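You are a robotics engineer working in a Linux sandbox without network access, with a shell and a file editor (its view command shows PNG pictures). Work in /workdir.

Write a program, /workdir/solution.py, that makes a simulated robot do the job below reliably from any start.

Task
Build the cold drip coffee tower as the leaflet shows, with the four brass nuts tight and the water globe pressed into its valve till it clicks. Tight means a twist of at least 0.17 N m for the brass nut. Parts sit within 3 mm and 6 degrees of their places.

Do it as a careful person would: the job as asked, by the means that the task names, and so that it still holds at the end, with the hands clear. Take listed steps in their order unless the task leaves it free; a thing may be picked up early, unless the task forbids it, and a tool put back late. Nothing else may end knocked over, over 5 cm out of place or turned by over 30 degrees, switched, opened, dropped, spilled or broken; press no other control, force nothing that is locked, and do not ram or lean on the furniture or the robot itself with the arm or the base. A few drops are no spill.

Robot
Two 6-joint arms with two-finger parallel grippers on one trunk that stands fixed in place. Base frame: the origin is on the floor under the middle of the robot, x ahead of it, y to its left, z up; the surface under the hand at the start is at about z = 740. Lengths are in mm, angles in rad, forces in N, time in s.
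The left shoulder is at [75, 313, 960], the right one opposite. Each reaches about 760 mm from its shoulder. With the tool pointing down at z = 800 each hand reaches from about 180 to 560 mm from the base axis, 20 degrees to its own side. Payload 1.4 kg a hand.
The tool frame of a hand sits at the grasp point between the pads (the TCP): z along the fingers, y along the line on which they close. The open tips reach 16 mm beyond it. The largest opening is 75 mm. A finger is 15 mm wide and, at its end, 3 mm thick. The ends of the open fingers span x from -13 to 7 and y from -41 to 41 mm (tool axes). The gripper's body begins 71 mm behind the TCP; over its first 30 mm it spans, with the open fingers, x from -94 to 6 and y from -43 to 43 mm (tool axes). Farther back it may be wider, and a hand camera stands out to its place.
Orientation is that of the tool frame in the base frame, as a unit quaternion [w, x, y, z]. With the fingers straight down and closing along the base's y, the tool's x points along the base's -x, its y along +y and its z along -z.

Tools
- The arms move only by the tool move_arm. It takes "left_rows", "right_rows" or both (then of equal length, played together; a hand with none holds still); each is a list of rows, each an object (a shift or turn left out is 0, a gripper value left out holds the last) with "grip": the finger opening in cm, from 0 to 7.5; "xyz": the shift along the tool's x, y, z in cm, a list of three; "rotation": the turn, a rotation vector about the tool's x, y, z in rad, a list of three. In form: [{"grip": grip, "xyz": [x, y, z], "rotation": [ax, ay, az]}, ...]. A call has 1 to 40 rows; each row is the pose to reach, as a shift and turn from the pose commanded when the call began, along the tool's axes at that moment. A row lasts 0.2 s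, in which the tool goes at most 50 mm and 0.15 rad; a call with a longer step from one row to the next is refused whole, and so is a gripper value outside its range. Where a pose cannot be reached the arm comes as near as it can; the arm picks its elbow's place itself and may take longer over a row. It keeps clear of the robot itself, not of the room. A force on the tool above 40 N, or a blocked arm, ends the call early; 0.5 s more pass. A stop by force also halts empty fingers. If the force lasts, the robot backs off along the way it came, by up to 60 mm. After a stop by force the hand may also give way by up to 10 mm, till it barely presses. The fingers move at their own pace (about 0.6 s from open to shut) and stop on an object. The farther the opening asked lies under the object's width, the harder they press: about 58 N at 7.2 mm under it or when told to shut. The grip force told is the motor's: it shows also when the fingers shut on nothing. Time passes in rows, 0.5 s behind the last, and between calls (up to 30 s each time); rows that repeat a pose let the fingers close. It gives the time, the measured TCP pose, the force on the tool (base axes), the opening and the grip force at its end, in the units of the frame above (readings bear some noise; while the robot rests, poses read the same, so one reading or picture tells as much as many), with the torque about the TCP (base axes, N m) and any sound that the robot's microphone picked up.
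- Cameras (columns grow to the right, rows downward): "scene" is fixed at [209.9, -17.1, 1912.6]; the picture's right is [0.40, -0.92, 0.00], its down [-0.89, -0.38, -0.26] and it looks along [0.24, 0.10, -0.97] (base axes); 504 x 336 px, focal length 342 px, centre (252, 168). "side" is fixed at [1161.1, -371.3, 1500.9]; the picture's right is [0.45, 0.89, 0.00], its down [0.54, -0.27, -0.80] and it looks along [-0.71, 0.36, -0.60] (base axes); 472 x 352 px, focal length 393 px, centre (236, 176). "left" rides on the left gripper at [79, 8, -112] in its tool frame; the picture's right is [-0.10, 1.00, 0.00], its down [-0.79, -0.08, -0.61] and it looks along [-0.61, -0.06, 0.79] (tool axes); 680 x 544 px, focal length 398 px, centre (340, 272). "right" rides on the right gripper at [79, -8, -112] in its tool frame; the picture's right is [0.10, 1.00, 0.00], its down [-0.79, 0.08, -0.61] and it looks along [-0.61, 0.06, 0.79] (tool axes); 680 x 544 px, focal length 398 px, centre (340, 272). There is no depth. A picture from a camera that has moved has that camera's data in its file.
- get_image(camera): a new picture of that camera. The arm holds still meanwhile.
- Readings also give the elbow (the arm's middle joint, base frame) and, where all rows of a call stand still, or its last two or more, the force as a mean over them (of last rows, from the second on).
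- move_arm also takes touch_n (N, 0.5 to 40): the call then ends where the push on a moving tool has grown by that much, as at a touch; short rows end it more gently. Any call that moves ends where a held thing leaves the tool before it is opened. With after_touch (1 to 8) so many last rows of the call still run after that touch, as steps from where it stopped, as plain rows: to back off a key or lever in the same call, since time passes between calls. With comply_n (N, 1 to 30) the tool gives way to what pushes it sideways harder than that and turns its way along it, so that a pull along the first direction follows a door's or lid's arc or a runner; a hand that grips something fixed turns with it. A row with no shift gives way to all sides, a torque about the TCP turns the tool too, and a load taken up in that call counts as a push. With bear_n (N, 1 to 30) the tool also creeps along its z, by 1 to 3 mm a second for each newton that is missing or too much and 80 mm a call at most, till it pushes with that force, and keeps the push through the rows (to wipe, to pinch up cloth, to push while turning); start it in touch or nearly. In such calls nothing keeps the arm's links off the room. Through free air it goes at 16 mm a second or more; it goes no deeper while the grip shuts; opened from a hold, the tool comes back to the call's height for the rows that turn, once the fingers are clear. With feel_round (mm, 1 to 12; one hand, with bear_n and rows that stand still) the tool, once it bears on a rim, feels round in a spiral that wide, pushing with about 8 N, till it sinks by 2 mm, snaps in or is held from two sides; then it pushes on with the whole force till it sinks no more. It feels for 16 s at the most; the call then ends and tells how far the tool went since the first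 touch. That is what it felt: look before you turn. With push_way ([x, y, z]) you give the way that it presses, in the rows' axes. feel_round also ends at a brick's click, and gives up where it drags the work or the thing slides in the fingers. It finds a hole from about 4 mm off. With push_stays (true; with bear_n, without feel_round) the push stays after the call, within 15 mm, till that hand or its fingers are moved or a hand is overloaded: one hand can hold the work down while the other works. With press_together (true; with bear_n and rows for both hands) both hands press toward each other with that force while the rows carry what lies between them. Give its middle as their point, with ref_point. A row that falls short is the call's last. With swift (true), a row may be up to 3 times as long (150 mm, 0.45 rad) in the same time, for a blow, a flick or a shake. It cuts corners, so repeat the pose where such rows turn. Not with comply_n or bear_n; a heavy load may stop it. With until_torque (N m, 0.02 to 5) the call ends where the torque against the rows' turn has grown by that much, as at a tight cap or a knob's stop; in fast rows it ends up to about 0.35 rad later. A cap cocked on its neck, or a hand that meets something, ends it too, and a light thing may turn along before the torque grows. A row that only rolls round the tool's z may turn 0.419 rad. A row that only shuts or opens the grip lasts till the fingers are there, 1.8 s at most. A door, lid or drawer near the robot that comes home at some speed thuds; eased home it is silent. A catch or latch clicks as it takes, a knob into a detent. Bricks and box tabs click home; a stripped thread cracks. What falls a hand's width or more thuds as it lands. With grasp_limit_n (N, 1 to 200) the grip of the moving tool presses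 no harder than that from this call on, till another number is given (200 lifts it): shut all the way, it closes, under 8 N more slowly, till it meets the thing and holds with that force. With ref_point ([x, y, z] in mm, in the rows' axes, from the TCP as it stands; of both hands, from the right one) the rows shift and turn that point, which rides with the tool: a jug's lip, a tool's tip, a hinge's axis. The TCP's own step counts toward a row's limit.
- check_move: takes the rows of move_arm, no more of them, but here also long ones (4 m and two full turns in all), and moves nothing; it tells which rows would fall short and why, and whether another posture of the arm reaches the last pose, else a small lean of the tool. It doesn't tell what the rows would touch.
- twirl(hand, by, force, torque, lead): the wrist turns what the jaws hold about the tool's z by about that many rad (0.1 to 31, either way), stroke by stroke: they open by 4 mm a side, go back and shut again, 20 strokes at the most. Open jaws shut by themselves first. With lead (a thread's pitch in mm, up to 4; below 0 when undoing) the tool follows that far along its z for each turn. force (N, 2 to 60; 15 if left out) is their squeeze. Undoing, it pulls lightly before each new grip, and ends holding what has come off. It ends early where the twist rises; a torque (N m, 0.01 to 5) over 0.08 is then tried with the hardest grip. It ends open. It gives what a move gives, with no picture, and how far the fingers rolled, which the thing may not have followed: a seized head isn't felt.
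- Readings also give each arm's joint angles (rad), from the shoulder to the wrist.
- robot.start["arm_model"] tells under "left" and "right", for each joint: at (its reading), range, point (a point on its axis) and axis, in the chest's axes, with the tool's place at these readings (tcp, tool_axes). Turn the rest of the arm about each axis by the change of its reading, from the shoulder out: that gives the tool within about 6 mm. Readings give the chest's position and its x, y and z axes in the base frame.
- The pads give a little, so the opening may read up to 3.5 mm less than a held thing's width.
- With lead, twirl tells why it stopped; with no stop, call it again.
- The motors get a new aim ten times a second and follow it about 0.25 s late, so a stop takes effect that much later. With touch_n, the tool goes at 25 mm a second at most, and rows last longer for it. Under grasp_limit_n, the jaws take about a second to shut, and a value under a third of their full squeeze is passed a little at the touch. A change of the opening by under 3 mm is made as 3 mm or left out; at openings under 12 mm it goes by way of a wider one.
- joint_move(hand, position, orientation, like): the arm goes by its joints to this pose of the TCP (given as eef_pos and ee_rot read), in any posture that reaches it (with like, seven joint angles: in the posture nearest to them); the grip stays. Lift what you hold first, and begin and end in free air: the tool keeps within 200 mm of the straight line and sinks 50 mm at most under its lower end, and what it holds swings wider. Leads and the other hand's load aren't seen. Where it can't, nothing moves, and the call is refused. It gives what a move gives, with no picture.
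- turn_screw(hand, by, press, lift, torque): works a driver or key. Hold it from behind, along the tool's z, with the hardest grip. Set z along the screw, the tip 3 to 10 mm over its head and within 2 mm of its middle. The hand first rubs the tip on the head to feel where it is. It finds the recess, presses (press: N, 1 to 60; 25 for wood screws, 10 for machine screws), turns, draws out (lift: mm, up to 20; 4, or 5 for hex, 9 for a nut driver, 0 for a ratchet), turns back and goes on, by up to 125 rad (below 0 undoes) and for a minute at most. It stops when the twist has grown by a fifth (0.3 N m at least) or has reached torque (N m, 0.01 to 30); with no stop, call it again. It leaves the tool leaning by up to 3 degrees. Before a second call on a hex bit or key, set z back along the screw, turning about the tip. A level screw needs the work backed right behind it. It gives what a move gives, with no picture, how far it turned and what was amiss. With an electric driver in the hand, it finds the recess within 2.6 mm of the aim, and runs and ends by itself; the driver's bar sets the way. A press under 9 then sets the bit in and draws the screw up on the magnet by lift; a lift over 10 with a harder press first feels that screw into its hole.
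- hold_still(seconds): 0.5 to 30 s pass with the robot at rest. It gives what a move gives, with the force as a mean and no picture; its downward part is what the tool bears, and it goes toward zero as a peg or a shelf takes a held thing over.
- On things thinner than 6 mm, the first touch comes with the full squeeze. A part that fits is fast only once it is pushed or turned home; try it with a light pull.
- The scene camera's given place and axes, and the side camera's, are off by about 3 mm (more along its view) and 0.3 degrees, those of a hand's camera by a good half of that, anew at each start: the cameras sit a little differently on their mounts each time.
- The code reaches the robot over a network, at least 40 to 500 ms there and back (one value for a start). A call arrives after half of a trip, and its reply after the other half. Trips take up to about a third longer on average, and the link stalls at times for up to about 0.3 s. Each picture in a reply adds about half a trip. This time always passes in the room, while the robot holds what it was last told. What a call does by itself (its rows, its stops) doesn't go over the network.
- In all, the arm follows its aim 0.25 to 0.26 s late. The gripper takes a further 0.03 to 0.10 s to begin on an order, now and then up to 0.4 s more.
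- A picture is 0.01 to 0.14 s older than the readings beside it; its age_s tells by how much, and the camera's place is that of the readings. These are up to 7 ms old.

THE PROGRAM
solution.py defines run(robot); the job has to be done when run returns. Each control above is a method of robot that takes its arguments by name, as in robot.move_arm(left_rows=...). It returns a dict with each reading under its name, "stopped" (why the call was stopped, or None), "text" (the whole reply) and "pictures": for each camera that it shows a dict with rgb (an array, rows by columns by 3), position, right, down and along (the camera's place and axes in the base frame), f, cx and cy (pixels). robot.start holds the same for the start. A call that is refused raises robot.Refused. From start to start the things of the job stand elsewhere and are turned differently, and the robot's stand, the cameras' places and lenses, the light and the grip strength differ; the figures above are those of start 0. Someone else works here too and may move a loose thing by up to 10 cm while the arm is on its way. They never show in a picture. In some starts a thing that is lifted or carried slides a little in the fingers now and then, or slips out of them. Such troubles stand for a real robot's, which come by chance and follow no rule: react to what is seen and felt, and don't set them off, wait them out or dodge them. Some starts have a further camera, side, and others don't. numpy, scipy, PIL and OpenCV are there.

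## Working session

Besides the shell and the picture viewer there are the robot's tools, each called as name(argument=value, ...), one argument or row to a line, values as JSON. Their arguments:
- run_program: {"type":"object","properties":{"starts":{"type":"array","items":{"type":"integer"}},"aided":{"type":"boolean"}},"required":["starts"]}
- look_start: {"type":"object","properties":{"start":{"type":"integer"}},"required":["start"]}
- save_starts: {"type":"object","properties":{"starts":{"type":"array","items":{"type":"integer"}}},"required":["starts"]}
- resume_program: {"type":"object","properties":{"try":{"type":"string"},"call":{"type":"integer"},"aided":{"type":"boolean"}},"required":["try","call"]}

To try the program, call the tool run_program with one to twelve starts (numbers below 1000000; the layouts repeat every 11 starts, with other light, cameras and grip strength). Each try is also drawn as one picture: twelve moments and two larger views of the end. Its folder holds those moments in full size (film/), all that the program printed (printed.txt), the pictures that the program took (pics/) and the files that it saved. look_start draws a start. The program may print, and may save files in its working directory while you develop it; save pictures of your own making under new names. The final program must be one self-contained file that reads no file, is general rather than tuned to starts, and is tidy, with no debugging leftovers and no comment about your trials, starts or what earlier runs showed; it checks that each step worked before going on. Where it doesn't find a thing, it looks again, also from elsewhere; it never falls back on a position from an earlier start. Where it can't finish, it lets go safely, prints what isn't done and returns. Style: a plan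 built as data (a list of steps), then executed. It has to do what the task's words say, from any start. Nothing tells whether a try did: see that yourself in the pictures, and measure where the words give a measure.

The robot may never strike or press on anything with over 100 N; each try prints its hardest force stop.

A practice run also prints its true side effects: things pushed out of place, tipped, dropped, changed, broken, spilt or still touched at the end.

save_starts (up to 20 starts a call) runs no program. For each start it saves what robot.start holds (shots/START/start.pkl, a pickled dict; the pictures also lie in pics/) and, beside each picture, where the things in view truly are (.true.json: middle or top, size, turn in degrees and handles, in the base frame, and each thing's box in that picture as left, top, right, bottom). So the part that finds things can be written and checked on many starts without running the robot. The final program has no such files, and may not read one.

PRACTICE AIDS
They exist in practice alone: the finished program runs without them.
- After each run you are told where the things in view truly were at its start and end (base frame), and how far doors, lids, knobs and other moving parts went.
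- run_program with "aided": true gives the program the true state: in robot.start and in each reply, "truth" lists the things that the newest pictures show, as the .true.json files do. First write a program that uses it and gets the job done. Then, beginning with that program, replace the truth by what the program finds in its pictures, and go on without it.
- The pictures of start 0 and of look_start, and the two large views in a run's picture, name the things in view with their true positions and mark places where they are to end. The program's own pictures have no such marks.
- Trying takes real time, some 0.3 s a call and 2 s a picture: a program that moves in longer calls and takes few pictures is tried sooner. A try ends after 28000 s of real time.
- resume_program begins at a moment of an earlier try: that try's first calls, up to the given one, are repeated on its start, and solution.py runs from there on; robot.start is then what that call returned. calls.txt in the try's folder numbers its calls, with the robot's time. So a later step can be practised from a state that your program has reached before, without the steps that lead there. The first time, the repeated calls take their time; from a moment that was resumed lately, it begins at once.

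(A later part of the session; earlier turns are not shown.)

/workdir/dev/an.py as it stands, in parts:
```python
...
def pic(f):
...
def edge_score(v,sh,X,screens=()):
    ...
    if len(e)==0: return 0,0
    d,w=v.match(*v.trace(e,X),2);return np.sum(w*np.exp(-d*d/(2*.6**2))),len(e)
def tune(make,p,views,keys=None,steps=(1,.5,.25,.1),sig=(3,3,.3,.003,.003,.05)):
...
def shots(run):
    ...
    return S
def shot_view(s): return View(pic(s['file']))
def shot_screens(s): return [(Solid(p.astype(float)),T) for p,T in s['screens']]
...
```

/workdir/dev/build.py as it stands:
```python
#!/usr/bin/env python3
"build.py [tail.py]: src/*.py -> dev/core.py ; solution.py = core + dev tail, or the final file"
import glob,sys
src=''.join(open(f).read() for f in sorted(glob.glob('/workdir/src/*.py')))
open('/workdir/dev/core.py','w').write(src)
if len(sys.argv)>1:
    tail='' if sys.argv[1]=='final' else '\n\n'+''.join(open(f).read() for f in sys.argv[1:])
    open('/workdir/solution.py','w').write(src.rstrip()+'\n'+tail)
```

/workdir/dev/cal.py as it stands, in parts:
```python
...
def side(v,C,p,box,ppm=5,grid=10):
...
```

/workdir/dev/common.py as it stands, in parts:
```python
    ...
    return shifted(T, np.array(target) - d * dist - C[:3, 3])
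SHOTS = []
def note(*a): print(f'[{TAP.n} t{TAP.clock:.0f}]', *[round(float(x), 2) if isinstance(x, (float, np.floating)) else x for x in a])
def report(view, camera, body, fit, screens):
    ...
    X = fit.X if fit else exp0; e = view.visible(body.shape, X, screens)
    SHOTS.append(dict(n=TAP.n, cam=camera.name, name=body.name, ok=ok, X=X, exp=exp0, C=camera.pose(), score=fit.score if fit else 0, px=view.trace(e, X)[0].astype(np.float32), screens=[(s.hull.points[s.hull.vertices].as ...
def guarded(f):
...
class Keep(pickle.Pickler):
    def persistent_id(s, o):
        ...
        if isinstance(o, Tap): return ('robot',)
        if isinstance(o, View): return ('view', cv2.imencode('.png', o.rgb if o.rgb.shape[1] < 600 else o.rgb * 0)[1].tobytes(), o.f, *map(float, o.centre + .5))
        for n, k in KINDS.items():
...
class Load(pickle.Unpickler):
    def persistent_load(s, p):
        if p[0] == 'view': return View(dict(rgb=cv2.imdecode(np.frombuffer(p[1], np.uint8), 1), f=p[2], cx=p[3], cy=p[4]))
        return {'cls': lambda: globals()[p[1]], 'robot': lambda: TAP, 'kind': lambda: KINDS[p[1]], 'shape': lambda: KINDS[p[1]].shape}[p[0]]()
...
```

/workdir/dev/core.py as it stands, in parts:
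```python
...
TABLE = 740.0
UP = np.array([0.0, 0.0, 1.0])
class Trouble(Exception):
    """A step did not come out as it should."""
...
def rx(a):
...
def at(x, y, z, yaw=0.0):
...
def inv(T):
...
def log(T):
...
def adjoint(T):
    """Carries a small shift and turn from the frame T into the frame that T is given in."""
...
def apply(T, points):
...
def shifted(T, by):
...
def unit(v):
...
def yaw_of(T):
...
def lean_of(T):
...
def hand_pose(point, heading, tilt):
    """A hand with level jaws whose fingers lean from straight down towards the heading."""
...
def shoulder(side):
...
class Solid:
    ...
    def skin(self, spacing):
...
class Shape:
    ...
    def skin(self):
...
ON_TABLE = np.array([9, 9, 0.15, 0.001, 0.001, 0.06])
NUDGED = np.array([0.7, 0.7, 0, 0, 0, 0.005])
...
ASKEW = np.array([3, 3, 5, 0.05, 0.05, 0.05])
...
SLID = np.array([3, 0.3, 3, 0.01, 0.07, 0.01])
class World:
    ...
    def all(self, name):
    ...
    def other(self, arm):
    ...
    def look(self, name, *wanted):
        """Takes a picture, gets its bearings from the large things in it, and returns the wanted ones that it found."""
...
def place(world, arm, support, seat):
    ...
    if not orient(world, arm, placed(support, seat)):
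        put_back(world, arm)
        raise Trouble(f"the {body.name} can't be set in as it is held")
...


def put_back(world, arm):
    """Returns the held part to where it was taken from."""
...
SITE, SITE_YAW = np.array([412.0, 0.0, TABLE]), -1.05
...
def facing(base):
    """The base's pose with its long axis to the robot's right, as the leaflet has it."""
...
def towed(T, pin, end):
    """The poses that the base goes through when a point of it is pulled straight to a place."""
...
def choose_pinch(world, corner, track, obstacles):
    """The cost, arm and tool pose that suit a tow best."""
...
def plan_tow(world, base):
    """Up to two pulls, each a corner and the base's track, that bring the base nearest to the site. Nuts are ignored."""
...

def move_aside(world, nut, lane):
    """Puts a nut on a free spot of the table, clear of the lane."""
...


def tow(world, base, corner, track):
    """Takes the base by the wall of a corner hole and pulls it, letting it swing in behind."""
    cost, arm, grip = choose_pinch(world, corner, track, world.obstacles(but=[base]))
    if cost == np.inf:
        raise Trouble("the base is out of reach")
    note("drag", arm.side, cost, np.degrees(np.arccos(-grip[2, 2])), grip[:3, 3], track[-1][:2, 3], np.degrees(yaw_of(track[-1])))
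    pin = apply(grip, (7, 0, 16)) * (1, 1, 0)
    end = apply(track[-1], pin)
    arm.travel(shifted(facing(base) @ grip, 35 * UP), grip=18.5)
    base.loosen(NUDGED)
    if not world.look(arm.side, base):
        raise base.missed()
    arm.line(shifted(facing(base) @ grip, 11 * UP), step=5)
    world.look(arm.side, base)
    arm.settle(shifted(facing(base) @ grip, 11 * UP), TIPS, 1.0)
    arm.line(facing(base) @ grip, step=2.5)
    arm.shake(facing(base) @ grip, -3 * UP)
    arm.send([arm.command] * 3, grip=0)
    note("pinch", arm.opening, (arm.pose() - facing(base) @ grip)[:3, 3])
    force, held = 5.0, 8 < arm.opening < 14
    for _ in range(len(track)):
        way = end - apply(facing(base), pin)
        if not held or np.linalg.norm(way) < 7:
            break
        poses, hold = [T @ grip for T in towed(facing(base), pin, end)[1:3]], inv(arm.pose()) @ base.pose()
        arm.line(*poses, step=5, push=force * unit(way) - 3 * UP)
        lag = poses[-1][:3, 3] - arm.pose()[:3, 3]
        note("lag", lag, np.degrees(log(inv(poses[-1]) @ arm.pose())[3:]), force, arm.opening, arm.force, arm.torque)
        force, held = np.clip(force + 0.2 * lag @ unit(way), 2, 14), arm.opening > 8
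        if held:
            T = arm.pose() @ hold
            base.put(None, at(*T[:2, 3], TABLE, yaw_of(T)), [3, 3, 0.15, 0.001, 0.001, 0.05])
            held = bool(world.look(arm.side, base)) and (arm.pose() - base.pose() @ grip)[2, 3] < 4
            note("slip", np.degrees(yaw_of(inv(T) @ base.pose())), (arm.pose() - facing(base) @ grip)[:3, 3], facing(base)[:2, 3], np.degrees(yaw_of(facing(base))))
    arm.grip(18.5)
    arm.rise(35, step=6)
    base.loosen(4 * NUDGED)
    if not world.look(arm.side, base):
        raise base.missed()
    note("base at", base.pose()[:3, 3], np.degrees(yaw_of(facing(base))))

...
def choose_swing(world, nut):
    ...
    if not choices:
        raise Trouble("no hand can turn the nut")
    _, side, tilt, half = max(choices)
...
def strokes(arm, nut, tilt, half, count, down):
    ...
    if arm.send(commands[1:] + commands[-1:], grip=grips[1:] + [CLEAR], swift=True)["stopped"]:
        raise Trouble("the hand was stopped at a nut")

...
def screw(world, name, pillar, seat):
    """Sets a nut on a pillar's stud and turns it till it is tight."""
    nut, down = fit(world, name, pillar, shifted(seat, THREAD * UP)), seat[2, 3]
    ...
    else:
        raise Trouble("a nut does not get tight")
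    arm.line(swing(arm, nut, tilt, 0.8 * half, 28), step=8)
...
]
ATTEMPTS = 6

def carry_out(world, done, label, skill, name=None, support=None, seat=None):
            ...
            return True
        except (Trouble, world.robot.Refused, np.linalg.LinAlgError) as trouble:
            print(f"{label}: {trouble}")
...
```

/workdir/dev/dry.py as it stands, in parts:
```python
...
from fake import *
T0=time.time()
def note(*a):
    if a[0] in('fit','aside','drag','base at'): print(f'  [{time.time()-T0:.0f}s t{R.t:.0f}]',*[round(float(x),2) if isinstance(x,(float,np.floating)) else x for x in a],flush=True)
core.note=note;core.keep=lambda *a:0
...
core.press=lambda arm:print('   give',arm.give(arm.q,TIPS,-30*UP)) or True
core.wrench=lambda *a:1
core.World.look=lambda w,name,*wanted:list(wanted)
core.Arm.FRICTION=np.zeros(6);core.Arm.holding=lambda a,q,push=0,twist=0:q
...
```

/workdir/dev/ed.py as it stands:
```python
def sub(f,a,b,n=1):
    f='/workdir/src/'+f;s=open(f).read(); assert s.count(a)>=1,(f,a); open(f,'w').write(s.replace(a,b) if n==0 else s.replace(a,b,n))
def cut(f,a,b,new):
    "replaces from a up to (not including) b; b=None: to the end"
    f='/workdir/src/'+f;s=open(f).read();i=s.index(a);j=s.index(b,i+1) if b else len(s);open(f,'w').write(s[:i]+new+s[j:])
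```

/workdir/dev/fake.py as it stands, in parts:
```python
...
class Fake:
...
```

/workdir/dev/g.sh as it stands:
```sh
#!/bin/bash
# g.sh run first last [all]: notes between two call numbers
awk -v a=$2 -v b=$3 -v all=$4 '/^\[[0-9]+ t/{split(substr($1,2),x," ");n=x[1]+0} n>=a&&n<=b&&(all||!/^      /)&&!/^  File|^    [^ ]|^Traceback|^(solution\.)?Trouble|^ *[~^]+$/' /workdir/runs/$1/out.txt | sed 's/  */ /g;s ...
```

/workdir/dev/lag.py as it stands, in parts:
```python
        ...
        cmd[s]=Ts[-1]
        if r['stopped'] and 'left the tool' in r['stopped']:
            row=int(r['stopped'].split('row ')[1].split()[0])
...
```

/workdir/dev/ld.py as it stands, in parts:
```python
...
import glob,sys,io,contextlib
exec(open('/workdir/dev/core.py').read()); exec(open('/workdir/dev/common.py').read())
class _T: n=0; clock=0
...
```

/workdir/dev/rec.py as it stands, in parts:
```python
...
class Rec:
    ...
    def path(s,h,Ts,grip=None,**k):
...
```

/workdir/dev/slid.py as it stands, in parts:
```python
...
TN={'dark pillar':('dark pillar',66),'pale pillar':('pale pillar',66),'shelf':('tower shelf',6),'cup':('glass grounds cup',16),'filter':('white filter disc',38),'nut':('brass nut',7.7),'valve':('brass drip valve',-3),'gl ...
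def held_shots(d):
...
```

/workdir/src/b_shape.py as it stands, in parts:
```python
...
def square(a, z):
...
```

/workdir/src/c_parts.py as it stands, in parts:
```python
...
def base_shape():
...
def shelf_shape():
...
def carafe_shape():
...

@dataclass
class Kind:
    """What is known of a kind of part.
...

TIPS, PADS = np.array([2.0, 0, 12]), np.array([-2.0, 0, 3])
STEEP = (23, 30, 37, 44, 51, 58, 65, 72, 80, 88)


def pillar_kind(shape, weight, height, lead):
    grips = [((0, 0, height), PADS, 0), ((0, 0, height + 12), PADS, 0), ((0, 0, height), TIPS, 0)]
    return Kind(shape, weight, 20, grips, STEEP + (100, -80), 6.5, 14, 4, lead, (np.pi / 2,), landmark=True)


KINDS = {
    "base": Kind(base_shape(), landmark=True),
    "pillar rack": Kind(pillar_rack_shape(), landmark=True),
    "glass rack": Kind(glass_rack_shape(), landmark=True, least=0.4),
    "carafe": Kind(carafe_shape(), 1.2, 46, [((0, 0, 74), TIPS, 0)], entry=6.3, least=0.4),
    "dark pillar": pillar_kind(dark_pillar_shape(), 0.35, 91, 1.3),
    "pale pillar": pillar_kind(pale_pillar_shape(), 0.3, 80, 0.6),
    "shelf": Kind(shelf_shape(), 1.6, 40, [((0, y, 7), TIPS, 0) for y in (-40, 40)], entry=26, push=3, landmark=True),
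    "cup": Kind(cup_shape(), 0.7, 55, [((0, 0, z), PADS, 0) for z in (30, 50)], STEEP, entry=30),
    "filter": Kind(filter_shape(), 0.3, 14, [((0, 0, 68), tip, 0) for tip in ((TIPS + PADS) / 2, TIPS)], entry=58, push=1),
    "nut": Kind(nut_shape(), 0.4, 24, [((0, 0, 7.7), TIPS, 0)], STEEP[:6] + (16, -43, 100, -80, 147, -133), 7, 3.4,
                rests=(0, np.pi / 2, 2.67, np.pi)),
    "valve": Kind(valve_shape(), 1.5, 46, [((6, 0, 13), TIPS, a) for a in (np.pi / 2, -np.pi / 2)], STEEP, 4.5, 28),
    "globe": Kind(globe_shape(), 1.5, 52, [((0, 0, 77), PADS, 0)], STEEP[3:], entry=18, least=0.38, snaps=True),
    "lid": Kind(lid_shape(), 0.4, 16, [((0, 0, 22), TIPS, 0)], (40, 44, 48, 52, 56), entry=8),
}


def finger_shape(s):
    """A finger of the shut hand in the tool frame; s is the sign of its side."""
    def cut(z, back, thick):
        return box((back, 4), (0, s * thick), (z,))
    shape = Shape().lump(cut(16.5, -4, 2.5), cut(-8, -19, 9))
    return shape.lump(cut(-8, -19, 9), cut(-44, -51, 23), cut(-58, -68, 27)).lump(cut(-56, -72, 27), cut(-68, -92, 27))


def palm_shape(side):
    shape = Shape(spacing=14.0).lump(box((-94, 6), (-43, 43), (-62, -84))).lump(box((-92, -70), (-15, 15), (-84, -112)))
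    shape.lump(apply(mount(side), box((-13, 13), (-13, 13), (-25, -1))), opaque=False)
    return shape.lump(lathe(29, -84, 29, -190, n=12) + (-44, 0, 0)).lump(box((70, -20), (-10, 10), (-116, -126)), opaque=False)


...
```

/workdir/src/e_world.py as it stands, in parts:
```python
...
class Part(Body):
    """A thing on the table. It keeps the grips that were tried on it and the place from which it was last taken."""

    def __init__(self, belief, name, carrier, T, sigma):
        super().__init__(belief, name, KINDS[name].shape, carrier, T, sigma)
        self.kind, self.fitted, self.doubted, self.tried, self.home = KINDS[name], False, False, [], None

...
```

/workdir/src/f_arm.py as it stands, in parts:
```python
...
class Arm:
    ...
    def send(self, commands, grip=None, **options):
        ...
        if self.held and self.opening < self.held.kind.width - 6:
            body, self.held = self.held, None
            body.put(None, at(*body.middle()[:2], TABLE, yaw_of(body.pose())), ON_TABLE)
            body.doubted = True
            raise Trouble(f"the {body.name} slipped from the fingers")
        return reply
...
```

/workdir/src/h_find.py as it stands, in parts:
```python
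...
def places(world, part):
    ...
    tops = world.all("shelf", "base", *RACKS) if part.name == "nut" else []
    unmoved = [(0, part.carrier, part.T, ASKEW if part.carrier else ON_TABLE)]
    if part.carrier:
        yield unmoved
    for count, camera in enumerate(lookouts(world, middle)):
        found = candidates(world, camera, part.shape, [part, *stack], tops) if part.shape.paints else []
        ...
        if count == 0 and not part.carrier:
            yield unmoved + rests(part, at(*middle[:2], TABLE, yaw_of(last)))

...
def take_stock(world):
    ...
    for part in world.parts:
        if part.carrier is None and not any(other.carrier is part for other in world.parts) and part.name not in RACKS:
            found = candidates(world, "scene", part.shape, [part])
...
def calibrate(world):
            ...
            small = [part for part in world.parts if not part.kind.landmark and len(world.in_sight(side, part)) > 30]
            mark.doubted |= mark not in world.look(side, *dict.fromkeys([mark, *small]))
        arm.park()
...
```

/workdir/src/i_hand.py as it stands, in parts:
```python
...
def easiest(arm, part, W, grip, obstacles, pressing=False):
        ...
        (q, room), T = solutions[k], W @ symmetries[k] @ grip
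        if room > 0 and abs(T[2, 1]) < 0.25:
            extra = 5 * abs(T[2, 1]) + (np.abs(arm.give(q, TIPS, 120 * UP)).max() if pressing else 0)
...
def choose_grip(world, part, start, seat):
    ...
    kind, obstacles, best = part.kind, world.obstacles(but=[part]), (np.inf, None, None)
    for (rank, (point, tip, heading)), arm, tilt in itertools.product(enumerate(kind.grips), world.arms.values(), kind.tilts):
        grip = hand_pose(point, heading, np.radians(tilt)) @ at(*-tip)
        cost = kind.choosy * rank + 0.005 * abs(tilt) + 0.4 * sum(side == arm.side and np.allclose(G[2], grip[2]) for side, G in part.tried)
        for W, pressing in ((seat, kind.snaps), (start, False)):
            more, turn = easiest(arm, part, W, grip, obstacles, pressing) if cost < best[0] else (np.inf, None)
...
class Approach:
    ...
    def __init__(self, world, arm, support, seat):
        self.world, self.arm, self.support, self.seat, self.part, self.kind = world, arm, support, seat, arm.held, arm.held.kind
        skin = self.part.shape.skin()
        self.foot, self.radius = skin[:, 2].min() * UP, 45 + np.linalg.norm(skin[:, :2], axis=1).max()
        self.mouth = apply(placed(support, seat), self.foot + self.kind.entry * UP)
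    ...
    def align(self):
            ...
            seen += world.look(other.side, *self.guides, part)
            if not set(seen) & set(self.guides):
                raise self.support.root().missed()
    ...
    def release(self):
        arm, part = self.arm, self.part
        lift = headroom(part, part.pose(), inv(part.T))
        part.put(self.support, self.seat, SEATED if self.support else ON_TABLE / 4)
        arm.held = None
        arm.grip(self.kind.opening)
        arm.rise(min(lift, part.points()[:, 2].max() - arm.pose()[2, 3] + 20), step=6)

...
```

```bash
cd /workdir/dev; cat > /tmp/e2.py <<'E'
import sys; sys.path.insert(0,'/workdir/dev')
from ed import *
cut('c_parts.py','@dataclass\nclass Kind','def finger_shape','''TIPS, PADS = np.array([2.0, 0, 12]), np.array([-2.0, 0, 3])
STEEP = (23, 30, 37, 44, 51, 58, 65, 72, 80, 88)


def hold(point, tip=TIPS, heading=0.0, cost=0.0):
    """A way to hold a part: its point, the tool's point that goes there, the hand's heading on it, and what speaks against it."""
    return point, tip, heading, cost


@dataclass
class Kind:
    """What is known of a kind of part."""
    shape: Shape
    weight: float = 0.0
    width: float = 0.0                          # between the fingers
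    holds: tuple = ()
    tilts: tuple = (16, 23, 30, 37, 44, 51)     # of the hand against the part's axis, in degrees
    play: float = 9.0                           # beside each open finger
    entry: float = 0.0                          # the height over its seat at which the part meets what takes it
    push: float = 2.0                           # the force that seats it
    lead: float = 0.0                           # how far to aim short, since a soft arm creeps outward at a touch
    rests: tuple = (0,)                         # the leans in which it can lie on the table
    least: float = 0.45                         # the share of its edges that a picture must show
    landmark: bool = False
    snaps: bool = False

    @property
    def opening(self):
        return self.width + 2 * self.play


def pillar_kind(shape, weight, z, lead):
    holds = hold((0, 0, z), PADS), hold((0, 0, z + 12), PADS, cost=0.4), hold((0, 0, z), cost=1)
    return Kind(shape, weight, 20, holds, STEEP + (100, -80), 6.5, 14, 4, lead, (np.pi / 2,), landmark=True)


KINDS = {
    "base": Kind(base_shape(), landmark=True),
    "pillar rack": Kind(pillar_rack_shape(), landmark=True),
    "glass rack": Kind(glass_rack_shape(), least=0.4, landmark=True),
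    "carafe": Kind(carafe_shape(), 1.2, 46, (hold((0, 0, 74)),), entry=6.3, least=0.4),
    "dark pillar": pillar_kind(dark_pillar_shape(), 0.35, 91, 1.3),
    "pale pillar": pillar_kind(pale_pillar_shape(), 0.3, 80, 0.6),
    "shelf": Kind(shelf_shape(), 1.6, 40, (hold((0, 40, 7)), hold((0, -40, 7))), entry=26, push=3, landmark=True),
    "cup": Kind(cup_shape(), 0.7, 55, (hold((0, 0, 32), PADS), hold((0, 0, 50), PADS, cost=0.5)), STEEP, entry=30),
    "filter": Kind(filter_shape(), 0.3, 14, (hold((0, 0, 68), (TIPS + PADS) / 2), hold((0, 0, 68), cost=0.4)), entry=58, push=1),
    "nut": Kind(nut_shape(), 0.4, 24, (hold((0, 0, 7.7)),), (16, *STEEP[:6], -43, 100, -80, 147, -133), 7, 3.4,
                rests=(0, np.pi / 2, 2.67, np.pi)),
    "valve": Kind(valve_shape(), 1.5, 46, tuple(hold((6, 0, 13), heading=s * np.pi / 2) for s in (1, -1)), STEEP, 4.5, 28),
    "globe": Kind(globe_shape(), 1.5, 52, (hold((0, 0, 77), PADS),), STEEP[3:], entry=18, least=0.38, snaps=True),
    "lid": Kind(lid_shape(), 0.4, 16, (hold((0, 0, 22)),), (40, 44, 48, 52, 56), entry=8),
}


''')
sub('i_hand.py','''    for (rank, (point, tip, heading)), arm, tilt in itertools.product(enumerate(kind.grips), world.arms.values(), kind.tilts):
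        grip = hand_pose(point, heading, np.radians(tilt)) @ at(*-tip)
        cost = kind.choosy * rank + 0.005 * abs(tilt) + 0.4 * sum(side == arm.side and np.allclose(G[2], grip[2]) for side, G in part.tried)
''','''    for (point, tip, heading, cost), arm, tilt in itertools.product(kind.holds, world.arms.values(), kind.tilts):
        grip = hand_pose(point, heading, np.radians(tilt)) @ at(*-tip)
        cost += 0.005 * abs(tilt) + 0.4 * sum(side == arm.side and np.allclose(G[2], grip[2]) for side, G in part.tried)
''')
sub('i_hand.py','abs(T[2, 1]) < 0.25','abs(T[2, 1]) < 0.45')
sub('i_hand.py','if not set(seen) & set(self.guides):','if not any(other.root() is self.support.root() for other in seen):')
sub('i_hand.py','''        lift = headroom(part, part.pose(), inv(part.T))
        part.put(self.support''','''        part.put(self.support''')
sub('i_hand.py','arm.rise(min(lift, part.points()[:, 2].max() - arm.pose()[2, 3] + 20), step=6)','arm.rise(part.points()[:, 2].max() - arm.pose()[2, 3] + 20, step=6)')
sub('i_hand.py','''        skin = self.part.shape.skin()
''','''        self.part.bound, skin = (support, seat), self.part.shape.skin()
''')
sub('e_world.py','''    """A thing on the table. It keeps the grips that were tried on it and the place from which it was last taken."""''','''    """A thing on the table. It keeps the grips that were tried on it, where it was taken from and where it is bound."""''')
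sub('e_world.py','''self.kind, self.fitted, self.doubted, self.tried, self.home = KINDS[name], False, False, [], None''','''self.kind, self.fitted, self.doubted, self.tried = KINDS[name], False, False, []
        self.home = self.bound = carrier, T''')
cut('h_find.py','    unmoved = [(0, part.carrier','    for count, camera','''    for carrier, T in [(part.carrier, part.T)] if part.carrier else [part.home, part.bound]:
        if carrier and apart((carrier.pose() @ T)[:3, 3], middle) < 30:
            yield [(0, carrier, T, ASKEW)]
''')
sub('h_find.py','yield unmoved + rests(','yield [(0, None, last, ON_TABLE)] + rests(')
sub('h_find.py','''if part.carrier is None and not any(other.carrier is part for other in world.parts) and part.name not in RACKS:''','''if part.carrier is None and part.kind.holds and part.shape.paints:''')
sub('h_find.py','world.look(side, *dict.fromkeys([mark, *small]))','world.look(side, *small)')
# ---- base
cut('j_base.py','def move_aside','def tow(','')
cut('j_base.py','def tow(',None,'''def tow(world, base, corner, track):
    """Takes the base by the wall of a corner hole and pulls it, letting it swing in behind."""
    cost, arm, grip = choose_pinch(world, corner, track, world.obstacles(but=[base]))
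    if cost == np.inf:
        raise Trouble("the base is out of reach")
    note("drag", arm.side, cost, np.degrees(np.arccos(-grip[2, 2])), grip[:3, 3], track[-1][:2, 3], np.degrees(yaw_of(track[-1])))
    pin = apply(grip, (7, 0, 16)) * (1, 1, 0)
    end = apply(track[-1], pin)
    arm.travel(shifted(facing(base) @ grip, 35 * UP), grip=18.5)
    base.loosen(NUDGED)
    if base not in world.look(arm.side, base):
        raise base.missed()
    arm.line(shifted(facing(base) @ grip, 11 * UP), step=5)
    world.look(arm.side, base)
    arm.settle(shifted(facing(base) @ grip, 11 * UP), TIPS, 1.0)
    arm.line(facing(base) @ grip, step=2.5)
    arm.shake(facing(base) @ grip, -3 * UP)
    arm.send([arm.command] * 3, grip=0)
    note("pinch", arm.opening, (arm.pose() - facing(base) @ grip)[:3, 3])
    force, held, left = 5.0, 8 < arm.opening < 14, [np.inf] * 3
    for _ in range(len(track) + 3):
        way = end - apply(facing(base), pin)
        left.append(np.linalg.norm(way))
        if not held or left[-1] < 7 or left[-1] > left[-4] - 5:
            break
        poses, in_hand = [T @ grip for T in towed(facing(base), pin, end)[1:3]], inv(arm.pose()) @ base.pose()
        arm.line(*poses, step=5, push=force * unit(way) - 3 * UP)
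        lag = poses[-1][:3, 3] - arm.pose()[:3, 3]
        force, held = np.clip(force + 0.2 * lag @ unit(way), 2, 14), arm.opening > 8
        if held:
            T = arm.pose() @ in_hand
            base.put(None, at(*T[:2, 3], TABLE, yaw_of(T)), [3, 3, 0.15, 0.001, 0.001, 0.05])
            held = base in world.look(arm.side, base) and (arm.pose() - base.pose() @ grip)[2, 3] < 7
            note("slip", force, arm.opening, (arm.pose() - facing(base) @ grip)[:3, 3], facing(base)[:2, 3], np.degrees(yaw_of(facing(base))))
    arm.grip(18.5)
    arm.rise(35, step=6)
    base.loosen(4 * NUDGED)
    if base not in world.look(arm.side, base):
        raise base.missed()
    note("base at", base.pose()[:3, 3], np.degrees(yaw_of(facing(base))))


def bring_base(world):
    """Pulls the base to where the hands can reach the top of the tower."""
    base, arm = world.all("base")[0], world.loaded_arm()
    if arm:
        put_down(world, arm, *arm.held.home)
        take_stock(world)
    for _ in range(6):
        plan, start = plan_tow(world, base), base.middle()
        if not plan:
            break
        lane = solids((base.shape, T) for _, track in plan for T in track)
        for nut in sorted(world.all("nut"), key=lambda nut: nut.middle()[0]):
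            if clearances(np.array([[nut.middle()]]), lane)[0] < 35:
                set_aside(world, nut, lane=lane)
        tow(world, base, *plan[0])
        if apart(base.middle(), start) < 8 and apart(base.middle(), SITE) < 45:
            break
    base.turn_about(facing(base))
    return base
''')
E
python3 /tmp/e2.py
cat > /workdir/src/k_nuts.py <<'E'


# ---------------------------------------------------------------------------------- the nuts

PITCH, THREAD = 1.0, 6.4
CLEAR, LIGHT = 38.0, 20.5       # openings
TIGHT, AIMED = 0.35, 0.45       # N m as read, which includes about 0.1 of the joints' friction


class Swing:
    """A hand that turns a nut. It can't point straight down on top of the tower, so it leans and swings about the nut."""

    def __init__(self, world, nut):
        """Chooses the arm and tilt that give the widest stroke."""
        self.nut, self.middle, choices = nut, 0.0, []
        obstacles, turns = world.obstacles(but=[nut]), np.arange(-1.5, 1.51, 0.05)
        for self.arm, self.tilt in itertools.product(world.arms.values(), np.radians((30, 37, 44, 51, 58))):
            for free, run in itertools.groupby(turns, lambda turn: self.free(turn, obstacles)):
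                run = list(run)
                half = min((run[-1] - run[0]) / 2 - 0.03, 1.15)
                if free and half > 0.25:
                    choices.append((half - 0.6 * self.tilt, self.arm.side, self.tilt, np.mean(run), half))
        if not choices:
            raise Trouble("no hand can turn the nut")
        _, side, self.tilt, self.middle, self.half = max(choices)
        self.arm = world.arms[side]
        note("swing", side, np.degrees(self.tilt), self.middle, self.half)

    def pose(self, turn, lift=0.0):
        point = apply(self.nut.pose(), (0, 0, 8.3 + lift))
        radial = np.arctan2(*(point - shoulder(self.arm.side))[1::-1])
        return hand_pose(point, radial + self.middle + turn, self.tilt) @ at(*-TIPS)

    def free(self, turn, obstacles):
        q, room = self.arm.model.solve(self.pose(turn, 3))
        return room > 0.07 and self.arm.clearance([q], obstacles, which=np.s_[1:4])[0] > 14

    def joints(self, turns):
        return [self.arm.reach(self.pose(turn)) for turn in turns]

    def go(self, turn):
        now = yaw_of(self.arm.pose() @ inv(self.pose(0)))
        self.arm.follow(self.joints(np.linspace(now, turn, int(abs(turn - now) / 0.12) + 4)[1:]))

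    def run_down(self, count, lowest):
        """Makes so many strokes with a light grip, which slips, or walks off the nut, once that is home."""
        arm, nut = self.arm, self.nut
        self.go(self.half)
        commands, grips = [arm.command], [CLEAR]
        for _ in range(count):
            nut.T[2, 3] = max(nut.T[2, 3] - PITCH * self.half / np.pi, lowest)
            for way, rows, push, grip in ((1, 13, -UP, LIGHT), (-1, 10, 0 * UP, CLEAR)):
                qs = self.joints(way * self.half * np.cos(np.linspace(0, np.pi, rows)))
                commands += commands[-1:] + arm.leading(qs[0], qs[1:], push)[:-1]
                grips += [grip] * rows
        stopped = arm.send(commands[1:] + commands[-1:], grip=grips[1:] + [CLEAR], swift=True)["stopped"]
        if stopped and "left the tool" not in stopped:
            raise Trouble("the hand was stopped at a nut")
        if stopped:
            arm.grip(CLEAR)
            self.go(self.half)

    def wrench(self):
        """Turns the nut with the full grip, a little at a time, if and as far as it resists. Returns the most that it took."""
        arm, twists = self.arm, [0.0]
        turns = np.arange(min(self.half, 0.6), -self.half, -0.05)
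        self.go(turns[0])
        arm.shake(self.pose(turns[0]))
        arm.grip(0)
        for turn in turns[1:]:
            stopped = arm.send(arm.leading(arm.q, self.joints([turn]), twist=-1000 * max(twists[-1] - 0.1, 0)))["stopped"]
            twists.append((arm.torque - np.cross(arm.pose()[:3, :3] @ TIPS, arm.force) / 1000)[2])
            if stopped or twists[-1] > AIMED or len(twists) > 9 and max(twists[-4:]) < 0.19:
                break
        note("twists", np.array(twists), arm.force, arm.opening)
        if max(twists) > 0.25:
            # The pillar has turned along in its holes; going back a little centres it again.
            arm.follow(self.joints(turn + np.array([0.05, 0.1, 0.15])))
        arm.grip(CLEAR)
        return max(twists)


def screw(world, name, pillar, seat):
    """Sets a nut on a pillar's stud and turns it till it is tight."""
    nut = fit(world, name, pillar, shifted(seat, THREAD * UP))
    swing, down, twists = Swing(world, nut), seat[2, 3], []
    arm = swing.arm

    def thread_left():
        nut.put(pillar, at(0, 0, nut.T[2, 3]), [0.25, 0.25, 1.2, 0.004, 0.004, 0.01])
        if nut not in world.look(arm.side, nut):
            raise nut.missed()
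        note("thread", nut.T[:3, 3])
        return nut.T[2, 3] - down

    arm.travel(swing.pose(0, 25), grip=CLEAR)
    left = thread_left()
    arm.line(swing.pose(0), step=5)
    for _ in range(16):
        if max(twists, default=0) < 0.28:
            swing.run_down(int(np.clip((left - 0.6) / PITCH * np.pi / swing.half, 3, 7)), down)
            left = thread_left()
        twists += [swing.wrench()] if left < 1.6 else []
        if max(twists, default=0) > AIMED or sum(twist > TIGHT for twist in twists) > 1:
            swing.go(0)
            arm.line(swing.pose(0, 28), step=8)
            return nut
    raise Trouble("a nut does not get tight")
E
python3 - <<'E'
import sys; sys.path.insert(0,'/workdir/dev')
from ed import *
sub('z_plan.py','put_back(world, arm)','put_down(world, arm, *arm.held.home)')
sub('z_plan.py','ATTEMPTS = 6','ATTEMPTS = 8')
sub('z_plan.py','world.robot.Refused, np.linalg.LinAlgError) as trouble','world.robot.Refused, ValueError) as trouble')
sub('f_arm.py','''            body, self.held = self.held, None
            body.put(None, at(*body.middle()[:2], TABLE, yaw_of(body.pose())), ON_TABLE)
            body.doubted = True
            raise Trouble(f"the {body.name} slipped from the fingers")''','''            part, self.held = self.held, None
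            part.put(None, at(*part.middle()[:2], TABLE, yaw_of(part.pose())), ON_TABLE)
            part.doubted = True
            raise Trouble(f"the {part.name} slipped from the fingers")''')
E
python3 build.py; python3 -c "import core"; grep -n "bodies\|rides_on\|put_back\|grips" core.py
```

```text
762:    """A thing on the table. It keeps the grips that were tried on it, where it was taken from and where it is bound."""
1897:        commands, grips = [arm.command], [CLEAR]
1903:                grips += [grip] * rows
1904:        stopped = arm.send(commands[1:] + commands[-1:], grip=grips[1:] + [CLEAR], swift=True)["stopped"]
```

```bash
cd /workdir/dev; export OMP_NUM_THREADS=1 OPENBLAS_NUM_THREADS=1; python3 - <<'E'
import sys; sys.path.insert(0,'/workdir/dev')
from ed import *
sub('k_nuts.py','swing, down, twists = Swing(world, nut), seat[2, 3], []','swing, down, twist, tight = Swing(world, nut), seat[2, 3], 0.0, 0')
sub('k_nuts.py','if max(twists, default=0) < 0.28:','if twist < 0.28:')
sub('k_nuts.py','''        twists += [swing.wrench()] if left < 1.6 else []
        if max(twists, default=0) > AIMED or sum(twist > TIGHT for twist in twists) > 1:''','''        twist = swing.wrench() if left < 2 else 0.0
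        tight += twist > TIGHT
        if twist > AIMED or tight > 1:''')
s=open('common.py').read()
s=s.replace("o.f, *map(float, o.centre + .5))","o.f, *map(float, o.centre + .5), o.place.tolist(), float(o.cast))")
s=s.replace("return View(dict(rgb=cv2.imdecode(np.frombuffer(p[1], np.uint8), 1), f=p[2], cx=p[3], cy=p[4]))","return View(dict(zip(('right', 'down', 'along', 'position'), np.array(p[5])[:3].T), rgb=cv2.imdecode(np.frombuffer(p[1], np.uint8), 1), f=p[2], cx=p[3], cy=p[4]), type('E', (), dict(cast=p[6])))")
s=s.replace("screens=[(s.hull.points[s.hull.vertices].astype(np.float32), T) for s, T in screens]","screens=[(CORN.setdefault(id(s), s.hull.points[s.hull.vertices].astype(np.float32)), T) for s, T in screens], cast=view.cast")
s=s.replace("SHOTS = []","SHOTS, CORN = [], {}")
open('common.py','w').write(s)
s=open('dry.py').read()
s=s.replace("core.wrench=lambda *a:1","core.Swing.wrench=lambda *a:1\ncore.World.likeliest=lambda w,name,part,g:[(2,*g[0][1:])]\ncore.World.observe=lambda w,name,part,least=0:_ob(w,name,part,least) if name=='scene' else True").replace("T0=time.time()","T0=time.time();_ob=core.World.observe")
s=s.replace("lambda w,name,*wanted:list(wanted)","lambda w,name,*wanted:list(wanted) or list(w.parts)").replace("'base at')","'base at','swing')")
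s=s.replace("core.World.look=lambda w,name,*wanted:list(wanted) or list(w.parts)","core.World.look=lambda w,name,*wanted:list(w.parts)")
open('dry.py','w').write(s)
E
python3 build.py; (timeout 550 python3 dry.py 0 > /tmp/d0.txt 2>&1 &) ; timeout 550 python3 dry.py 8 > /tmp/d8.txt 2>&1; sleep 5; cat /tmp/d0.txt | cut -c1-130; echo; cat /tmp/d8.txt | cut -c1-130
```

```text
start 0
  [7s t37] aside left [334. 130. 740.] 0.0 0 0
  [7s t37] fit nut left 0.0 16.0 [-0.979  0.979 19.786]
  [11s t70] aside left [ 344. -140.  740.] 0.0 0 0
  [11s t70] fit nut left 0.0 30.0 [-3.018  3.018 19.092]
  [17s t102] aside left [484. 170. 740.] 0.0 0 0
  [17s t102] fit nut left 0.0 16.0 [-1.2    0.693 19.786]
  tow [-70. -45.] right 0.44 [503.  12.] -82 -> [420.   7.] -45 18s
  [18s t132] fit carafe right 0.0 23.0 [-2.751 -0.737 85.828]
  [22s t171] fit dark pillar left 0.0 44.0 [-0.    -3.523 91.769]
  [24s t221] fit dark pillar left 0.0 23.0 [-0.    -3.013 92.98 ]
  [26s t257] fit dark pillar left 0.0 44.0 [-0.    -3.523 91.769]
  [27s t306] fit dark pillar left 0.0 23.0 [-0.    -3.013 92.98 ]
  [30s t341] fit shelf left 0.0 37.0 [-5.625 40.    17.787]
  [31s t374] fit cup right 0.0 51.0 [-0.    -3.59  32.334]
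  [32s t422] fit filter right 0.0 44.0 [-5.032 -1.348 73.395]
  [33s t456] fit pale pillar left 0.0 51.0 [-0.    -3.59  80.334]
  [35s t503] fit pale pillar left 0.0 30.0 [-0.    -3.232 81.598]
  [36s t535] fit pale pillar left 0.0 51.0 [-0.    -3.59  80.334]
  [38s t584] fit pale pillar left 0.0 30.0 [-0.    -3.232 81.598]
  [39s t623] fit shelf left 0.0 37.0 [ 5.625 40.    17.787]
  [42s t660] fit nut right 0.0 44.0 [-4.877 -4.877 17.721]
  [44s t704] swing right 44.0 0.0 0.72
  [45s t826] fit nut right 0.0 30.0 [-3.696 -2.134 19.092]
  [49s t857] swing right 44.0 0.0 1.12
  [50s t944] fit nut left 0.0 37.0 [-5.433  1.456 18.487]
  [51s t973] swing left 37.0 0.0 1.12
  [52s t1059] fit nut left 0.0 37.0 [-3.977  3.977 18.487]
  [55s t1103] swing left 30.0 0.0 1.07
  [55s t1189] fit valve right 0.0 65.0 [  6.    -10.03   19.884]
  [58s t1234] fit globe right 0.0 65.0 [-0.922 -3.443 76.455]
   give [0.    0.165 0.131 0.329 0.287 0.   ]
  [59s t1267] fit lid right 0.0 52.0 [-8.225  0.    30.964]

start 8
  [10s t49] aside right [ 540. -220.  740.] 0.0 0 0
  [10s t49] fit nut right 0.0 44.0 [-3.449 -5.973 17.721]
  [13s t85] aside left [440. 430. 740.] 0.0 0 0
  [13s t85] fit nut left 0.0 16.0 [-1.2    0.693 19.786]
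  [19s t126] aside right [ 540. -290.  740.] 0.0 0 0
  [19s t126] fit nut right 0.0 30.0 [-3.696 -2.134 19.092]
  [21s t161] aside right [ 550. -360.  740.] 0.0 0 0
  [21s t161] fit nut right 0.0 37.0 [-4.871 -2.812 18.487]
  tow [-70. -45.] right 0.34 [669.  10.] -65 -> [485.  41.] -41 23s
  tow [ 70. -45.] left 0.32 [485.  41.] -41 -> [453.  12.] -69 23s
  [23s t193] fit carafe right 0.0 37.0 [-5.433 -1.456 84.787]
  [26s t224] fit dark pillar left 0.0 44.0 [-0.    -3.523 91.769]
  [29s t276] fit dark pillar left 0.0 23.0 [-0.    -3.013 92.98 ]
  [31s t317] fit dark pillar left 0.0 44.0 [-0.    -3.523 91.769]
  [33s t372] fit dark pillar left 0.0 23.0 [-0.    -3.013 92.98 ]
  [35s t406] fit shelf left 0.0 44.0 [ -6.897 -40.     17.021]
  [37s t446] fit cup right 0.0 58.0 [-0.933 -3.481 31.894]
  [38s t491] fit filter right 0.0 44.0 [-5.032 -1.348 73.395]
  [39s t527] fit pale pillar left 0.0 58.0 [-0.    -3.604 79.894]
  [41s t573] fit pale pillar left 0.0 37.0 [-0.    -3.403 81.192]
  [42s t610] fit pale pillar left 0.0 51.0 [-0.    -3.59  80.334]
  [44s t661] fit pale pillar left 0.0 37.0 [-0.    -3.403 81.192]
  [45s t701] fit shelf left 0.0 37.0 [ -5.625 -40.     17.787]
  [49s t745] fit nut right 0.0 44.0 [-6.897  0.    17.721]
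  [50s t785] swing right 51.0 0.0 0.87
  [50s t902] fit nut right 0.0 37.0 [-5.433 -1.456 18.487]
  [52s t933] swing right 44.0 0.0 1.12
  [52s t1019] fit nut left 0.0 37.0 [-5.433 -1.456 18.487]
  [54s t1060] swing left 44.0 0.0 1.07
  [54s t1145] fit nut right 0.0 44.0 [-6.897  0.    17.721]
  [57s t1185] swing left 37.0 0.0 1.12
  [57s t1281] fit valve right 0.0 65.0 [  6.    -10.03   19.884]
  [59s t1329] fit globe right 0.0 80.0 [-1.651 -2.859 75.551]
   give [0.    0.172 0.133 0.31  0.277 0.   ]
  [60s t1363] fit lid right 0.0 56.0 [-8.83   0.    30.368]
```

```bash
cd /workdir/dev; export OMP_NUM_THREADS=1 OPENBLAS_NUM_THREADS=1; ./g.sh 023_start8 154 200 | grep -E 'base at|drag'; cat > grid.py <<'E'
"which base places allow the top steps"
import sys,core
from fake import *
core.note=lambda *a:0
for st in map(int,sys.argv[1:]):
  R=Fake(st);w=World(R);survey(w);base=w.all('base')[0];lid=w.all('lid')[0];gl=w.all('globe')[0]
  print(st,'edge',w.edge,'lid',lid.middle())
  for y in (-40,0,40):
    out=[]
    for x in (420,440,455,470,485,500):
        base.T=at(x,y,TABLE,-1.1)
        c,arm,g=choose_grip(w,lid,lid.pose(),base.T@at(0,0,278+26.5+76.5-5))
        c2,arm2,g2=choose_grip(w,gl,gl.pose(),base.T@at(0,0,278+26.5))
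        out.append(f"{x}:"+(f"{arm.side[0]}{np.degrees(np.arccos(-g[2,2])):.0f}/{c:.1f}" if arm else '--')+(f" {arm2.side[0]}{np.degrees(np.arccos(-g2[2,2])):.0f}" if arm2 else ' --'))
    print('  y',y,*out,sep=' | ')
E
python3 grid.py 8 3
```

```text
[154 t348] base at [495.4 31.43 739.98] -42.28
[154 t348] drag left 0.43 44.0 [63.73 -56.3 33.48] [450.81 8.88] -77.67
[182 t407] base at [457.08 16.07 740.08] -77.16
8 edge 380.0 lid [ 465.693 -329.731  756.1  ]
  y | -40 | 420:r52/0.6 r80 | 440:r52/0.7 r80 | 455:r52/0.7 r80 | 470:r52/0.8 r80 | 485:r56/0.9 r80 | 500:r56/1.0 r80
  y | 0 | 420:r52/0.7 r80 | 440:r52/0.8 r80 | 455:r56/0.9 r80 | 470:r56/1.0 r80 | 485:r56/1.1 r80 | 500:r56/1.4 r80
  y | 40 | 420:r52/0.9 r80 | 440:r56/1.0 r80 | 455:r56/1.1 r80 | 470:r56/1.3 r80 | 485:-- r80 | 500:-- r80
3 edge 296.0 lid [ 449.234 -358.071  756.1  ]
  y | -40 | 420:r52/0.6 r44 | 440:r52/0.7 r51 | 455:r52/0.7 r65 | 470:r52/0.8 r58 | 485:r56/0.9 r72 | 500:r56/1.0 r72
  y | 0 | 420:r52/0.7 r65 | 440:r52/0.8 r65 | 455:r52/0.9 r72 | 470:r56/1.0 r72 | 485:r56/1.1 r65 | 500:r56/1.4 r65
  y | 40 | 420:r52/0.9 r65 | 440:r56/1.0 r72 | 455:r56/1.1 r72 | 470:r56/1.4 r72 | 485:-- r72 | 500:-- r72
```

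```bash
cd /workdir/dev; export OMP_NUM_THREADS=1 OPENBLAS_NUM_THREADS=1; python3 - <<'E'
s=open('an.py').read()
s=s.replace("def shot_view(s): return View(pic(s['file']))","""@functools.lru_cache(None)
def first_view(d,cam): return View(pic(sorted(glob.glob(f'{d}/*_{cam}.png'),key=lambda f:int(f.split('/')[-1].split('_')[0]))[0]))
def shot_view(s): return View(pic(s['file']),first_view(s['file'].rsplit('/',1)[0],s['cam']))""")
s=s.replace("v.match(*v.trace(e,X),2)","v.match(*v.trace(e,X),2,sh.warmth)")
open('an.py','w').write(s)
E
cat > slid2.py <<'E'
"slide hypotheses on recorded own-camera pictures"
from slid import *
def hyps(s,name,side,exp0):
    C=s['C'];W=C@exp0;hand=C@inv(mount(side))
    if name=='shelf':
        sd=np.sign((inv(W)@hand)[1,3]);return [exp0@pose(rx(sd*a),(0,sd*60,0))@at(0,-sd*60,0) for a in np.arange(0,.22,.05)]
    return [inv(C)@shifted(W,-w*UP) for w in range(0,28,4)]
for d in sorted(glob.glob(f'/workdir/runs/{sys.argv[1]}_start*'),key=lambda d:int(d.split('start')[1]))[int(sys.argv[2])::2]:
    H=list(held_shots(d));off=np.median([o[2] for h in H for o in h[4]],0);S=shots(d);n=0;t0=time.time()
    for a,name,side,tilt,out in H:
        for s,t,e1,e0 in [o for o in out if o[0]['cam']==side][:2]:
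            exp0=[u for u in S if u['n']==s['n'] and u['name']==name and np.linalg.norm(u['exp'][:3,3]-s['exp'][:3,3])<1][0]['exp']
            v=shot_view(s);sc=shot_screens(s);res=[];n+=1
            for k,X in enumerate(hyps(s,name,side,exp0)):
                A=adjoint(pose((s['C']@X)[:3,:3].T,0))*SLID;sp=A@A.T+np.diag(np.square([.3,.3,.3,.002,.002,.002]))
                f=v.search(KINDS[name].shape,X,sp,sc);ok=f and f.score>=KINDS[name].least and f.surprise<40
                res.append((-.05*(k>0)+(f.score-.004*f.surprise if ok else 0),k,f.X if ok else X))
            b=max(res,key=lambda r:r[0]);ch=log(inv(exp0)@b[2]);slid=b[0]>0 and (np.linalg.norm(ch[:3])>3 or np.linalg.norm(ch[3:])>.05)
            err=t['centre']-apply(s['C']@b[2],(0,0,TN[name][1]))-off
            if slid or b[0]<=0 or np.linalg.norm(e0-off)>4.5 or t['tilt']>3:
                print(d[-7:],s['n'],name,'SLID' if slid else '-',np.array([r[0]*10 for r in res]),'ch',ch[:3],np.degrees(ch[3:]),'prior',e0-off,'err',err,'tilt',t['tilt'],round(np.degrees(lean_of(s['C']@b[2])),1),flush=True)
    print(d[-7:],n,'shots',round((time.time()-t0)/n,2),'s each')
E
(python3 slid2.py 023 0 > /tmp/s0.txt 2>&1 &); python3 slid2.py 023 1 > /tmp/s1.txt 2>&1; sleep 15; cat /tmp/s0.txt /tmp/s1.txt | sed 's/  */ /g;s/\[ /[/g;s/ \]/]/g' | cut -c1-190
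```

```text
_start0 454 pale pillar SLID [4.3 6. 6.5 6.4 5.7 4.8 4.1] ch [-1. -0.1 -9.6] [-0.1 0.2 0.1] prior [-0.5 -0.1 -9.9] err [-0.1 -0.6 -0.2] tilt 0 0.4
_start0 460 pale pillar SLID [6. 6.3 6.6 6.4 5.7 4.5 4.1] ch [-0.4 0.1 -8.5] [0. -0. 0.1] prior [-0.5 -0.2 -8.9] err [-0.3 -0.6 -0.5] tilt 0 0.1
_start0 524 shelf SLID [5.5 -0.5 -0.5 -0.5 -0.5] ch [1.4 -0. -1.2] [-0.4 -3.9 -0.5] prior [0.6 -0.4 -1.8] err [0. 0.4 -0.6] tilt 4 4.3
_start0 705 nut - [5. 4.7 -0.5 -0.5 -0.5 -0.5 -0.5] ch [0.1 -0. 0.7] [-0.6 0.3 -0.] prior [-0.8 0.5 0.6] err [-0.9 0.6 -0.1] tilt 4 1.1
_start0 31 shots 0.5 s each
_start2 288 dark pillar SLID [5.4 5.2 4.9 4.2 4.1 -0.5 -0.5] ch [1.1 -0.2 -3.6] [-0. 0.8 -0.] prior [0.3 0.5 -2.7] err [-0.9 2.2 1.] tilt 0 0.7
_start2 332 shelf SLID [6.2 5.4 5.6 -0.5 -0.5] ch [-0.7 -0.1 -3.8] [2.2 0.2 -0.3] prior [-0.1 1. -3.7] err [0.6 0.6 0.1] tilt 2 2.3
_start2 505 shelf SLID [4.5 4.2 3.7 -0.5 -0.5] ch [-1. -0.1 -4.5] [-2.1 -2. 0.1] prior [-1.2 0.7 -4.1] err [-0.6 -0.4 0.4] tilt 3 2.9
_start2 27 shots 0.55 s each
_start4 365 pale pillar SLID [4.4 -0.5 3.9 6.2 6.7 6.8 6.4] ch [-1.1 -0.7 -18.] [-0.4 0.2 -0.] prior [0.5 -0.5 -18.] err [1.2 -0.9 0.] tilt 0 0.3
_start4 373 pale pillar SLID [0. 3.7 4.5 5.6 6.3 6.3 6.] ch [-0. 0. -19.1] [-0. -0.1 -0.1] prior [0.7 -0.2 -18.7] err [0.8 -0.4 0.4] tilt 1 0.2
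_start4 20 shots 0.65 s each
_start6 26 shots 0.8 s each
_start8 391 shelf SLID [5.2 -0.5 -0.5 -0.5 -0.5] ch [2. -0.8 -0.6] [-0.1 -3.4 -1.3] prior [0.5 -0.6 -0.8] err [0.9 1.2 -0.2] tilt 3 3.4
_start8 452 filter SLID [5.4 5.4 -0.5 -0.5 -0.5 -0.5 -0.5] ch [-1.3 3.7 1.4] [1.9 0.5 0.] prior [0.8 0.1 1.2] err [-1.4 -1.4 -0.2] tilt 3 2.8
_start8 609 shelf SLID [6.3 5.5 -0.5 -0.5 -0.5] ch [-1.4 -2.7 -0.] [0.2 0.1 -1.5] prior [-1.4 -2.1 1.1] err [0.2 0.5 1.1] tilt 0 0.2
_start8 621 shelf SLID [0. 4.4 4.5 -0.5 -0.5] ch [2. -0.7 -5.4] [-4.8 -3.4 -0.8] prior [0.6 -0.8 -5.7] err [0.5 0.8 -0.3] tilt 7 6.3
_start8 636 shelf SLID [4.8 4.8 4.4 -0.5 -0.5] ch [0.1 0.4 -3.3] [-2.1 -1.8 -0.7] prior [0.4 1. -4.] err [-0.2 0.8 -0.7] tilt 3 2.7
_start8 28 shots 0.75 s each
start10 229 dark pillar SLID [5.3 -0.5 4. 4.2 -0.5 -0.5 -0.5] ch [-0.8 -0.1 5.] [0.1 0.5 -0.1] prior [-1.5 1.2 5.2] err [-1.1 1.1 0.2] tilt 1 0.4
start10 237 dark pillar SLID [4.7 -0.5 -0.5 -0.5 4.1 4. -0.5] ch [0.2 0.6 4.3] [-0.5 -0.1 -0.] prior [0.1 1.9 3.9] err [-1.1 1.4 -0.4] tilt 0 0.6
start10 304 dark pillar - [5.4 4.7 -0.5 -0.5 -0.5 -0.5 -0.5] ch [-0.8 0.4 0.7] [0.3 -0.5 -0.1] prior [0.3 3.3 7.] err [0.9 2. 6.3] tilt 1 0.9
start10 312 dark pillar SLID [6.1 4.1 -0.5 -0.5 -0.5 -0.5 -0.5] ch [-0.6 0.1 4.7] [0.1 1.2 0.] prior [0.7 1. 4.6] err [0.4 1.8 -0.1] tilt 1 1.3
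start10 1009 lid - [0. -0.5 -0.5 -0.5 -0.5 -0.5 -0.5] ch [-0. -0. 0.] [0. 0. -0.] prior [-1.3 -0.4 -0.7] err [-1.3 -0.4 -0.7] tilt 1 0.2
start10 1017 lid - [0. -0.5 -0.5 -0.5 -0.5 -0.5 -0.5] ch [0. -0. 0.] [-0. -0. 0.] prior [-0.9 0.1 -0.7] err [-0.9 0.1 -0.7] tilt 0 0.1
start10 34 shots 0.6 s each
_start1 246 dark pillar SLID [0. -0.5 5.4 6.1 6. 5.4 4.] ch [-0.7 0.3 -13.8] [0.2 0.4 -0.1] prior [0.2 0.6 -13.6] err [0.3 0.4 0.2] tilt 0 0.5
_start1 253 dark pillar SLID [0. 4.8 5.7 6.1 6.1 5.7 4.3] ch [-1.1 -0. -13.8] [0. 1.3 -0.1] prior [0.1 0.4 -12.3] err [-0.3 0.7 1.5] tilt 1 0.9
_start1 10 shots 0.58 s each
_start3 504 shelf SLID [6.5 4.5 -0.5 -0.5 -0.5] ch [1.4 -0.5 0.1] [-0.4 -2.9 -1.3] prior [0.8 -0.9 0.2] err [0.5 0.2 0.1] tilt 4 3.6
_start3 25 shots 0.54 s each
_start5 26 shots 0.6 s each
_start7 270 dark pillar SLID [5. 5.7 6.2 6.3 6.6 5. -0.5] ch [0.1 0.1 -11.8] [0.4 -0.1 0.1] prior [-2.7 -0.1 -9.6] err [-2.4 -0.1 2.1] tilt 3 0.8
_start7 497 pale pillar SLID [0. -0.5 4.1 -0.5 -0.5 4. -0.5] ch [-0.1 -0. -7.] [0. -0.1 0.] prior [1. 1.5 -0.2] err [1.3 1.3 6.9] tilt 0 0.4
_start7 599 shelf SLID [0. 3.7 3.7 -0.5 -0.5] ch [0.5 -1.5 -9.] [-4. -2.2 -0.1] prior [0.8 -0.1 -8.] err [1.7 0.6 1.] tilt 7 4.7
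_start7 632 shelf - [0. -0.5 -0.5 -0.5 -0.5] ch [0. 0. 0.] [0. 0. 0.] prior [-30.1 59.3 10.8] err [-30.1 59.3 10.8] tilt 10 0.0
_start7 26 shots 0.76 s each
_start9 26 shots 0.72 s each
start11 28 shots 0.73 s each
```

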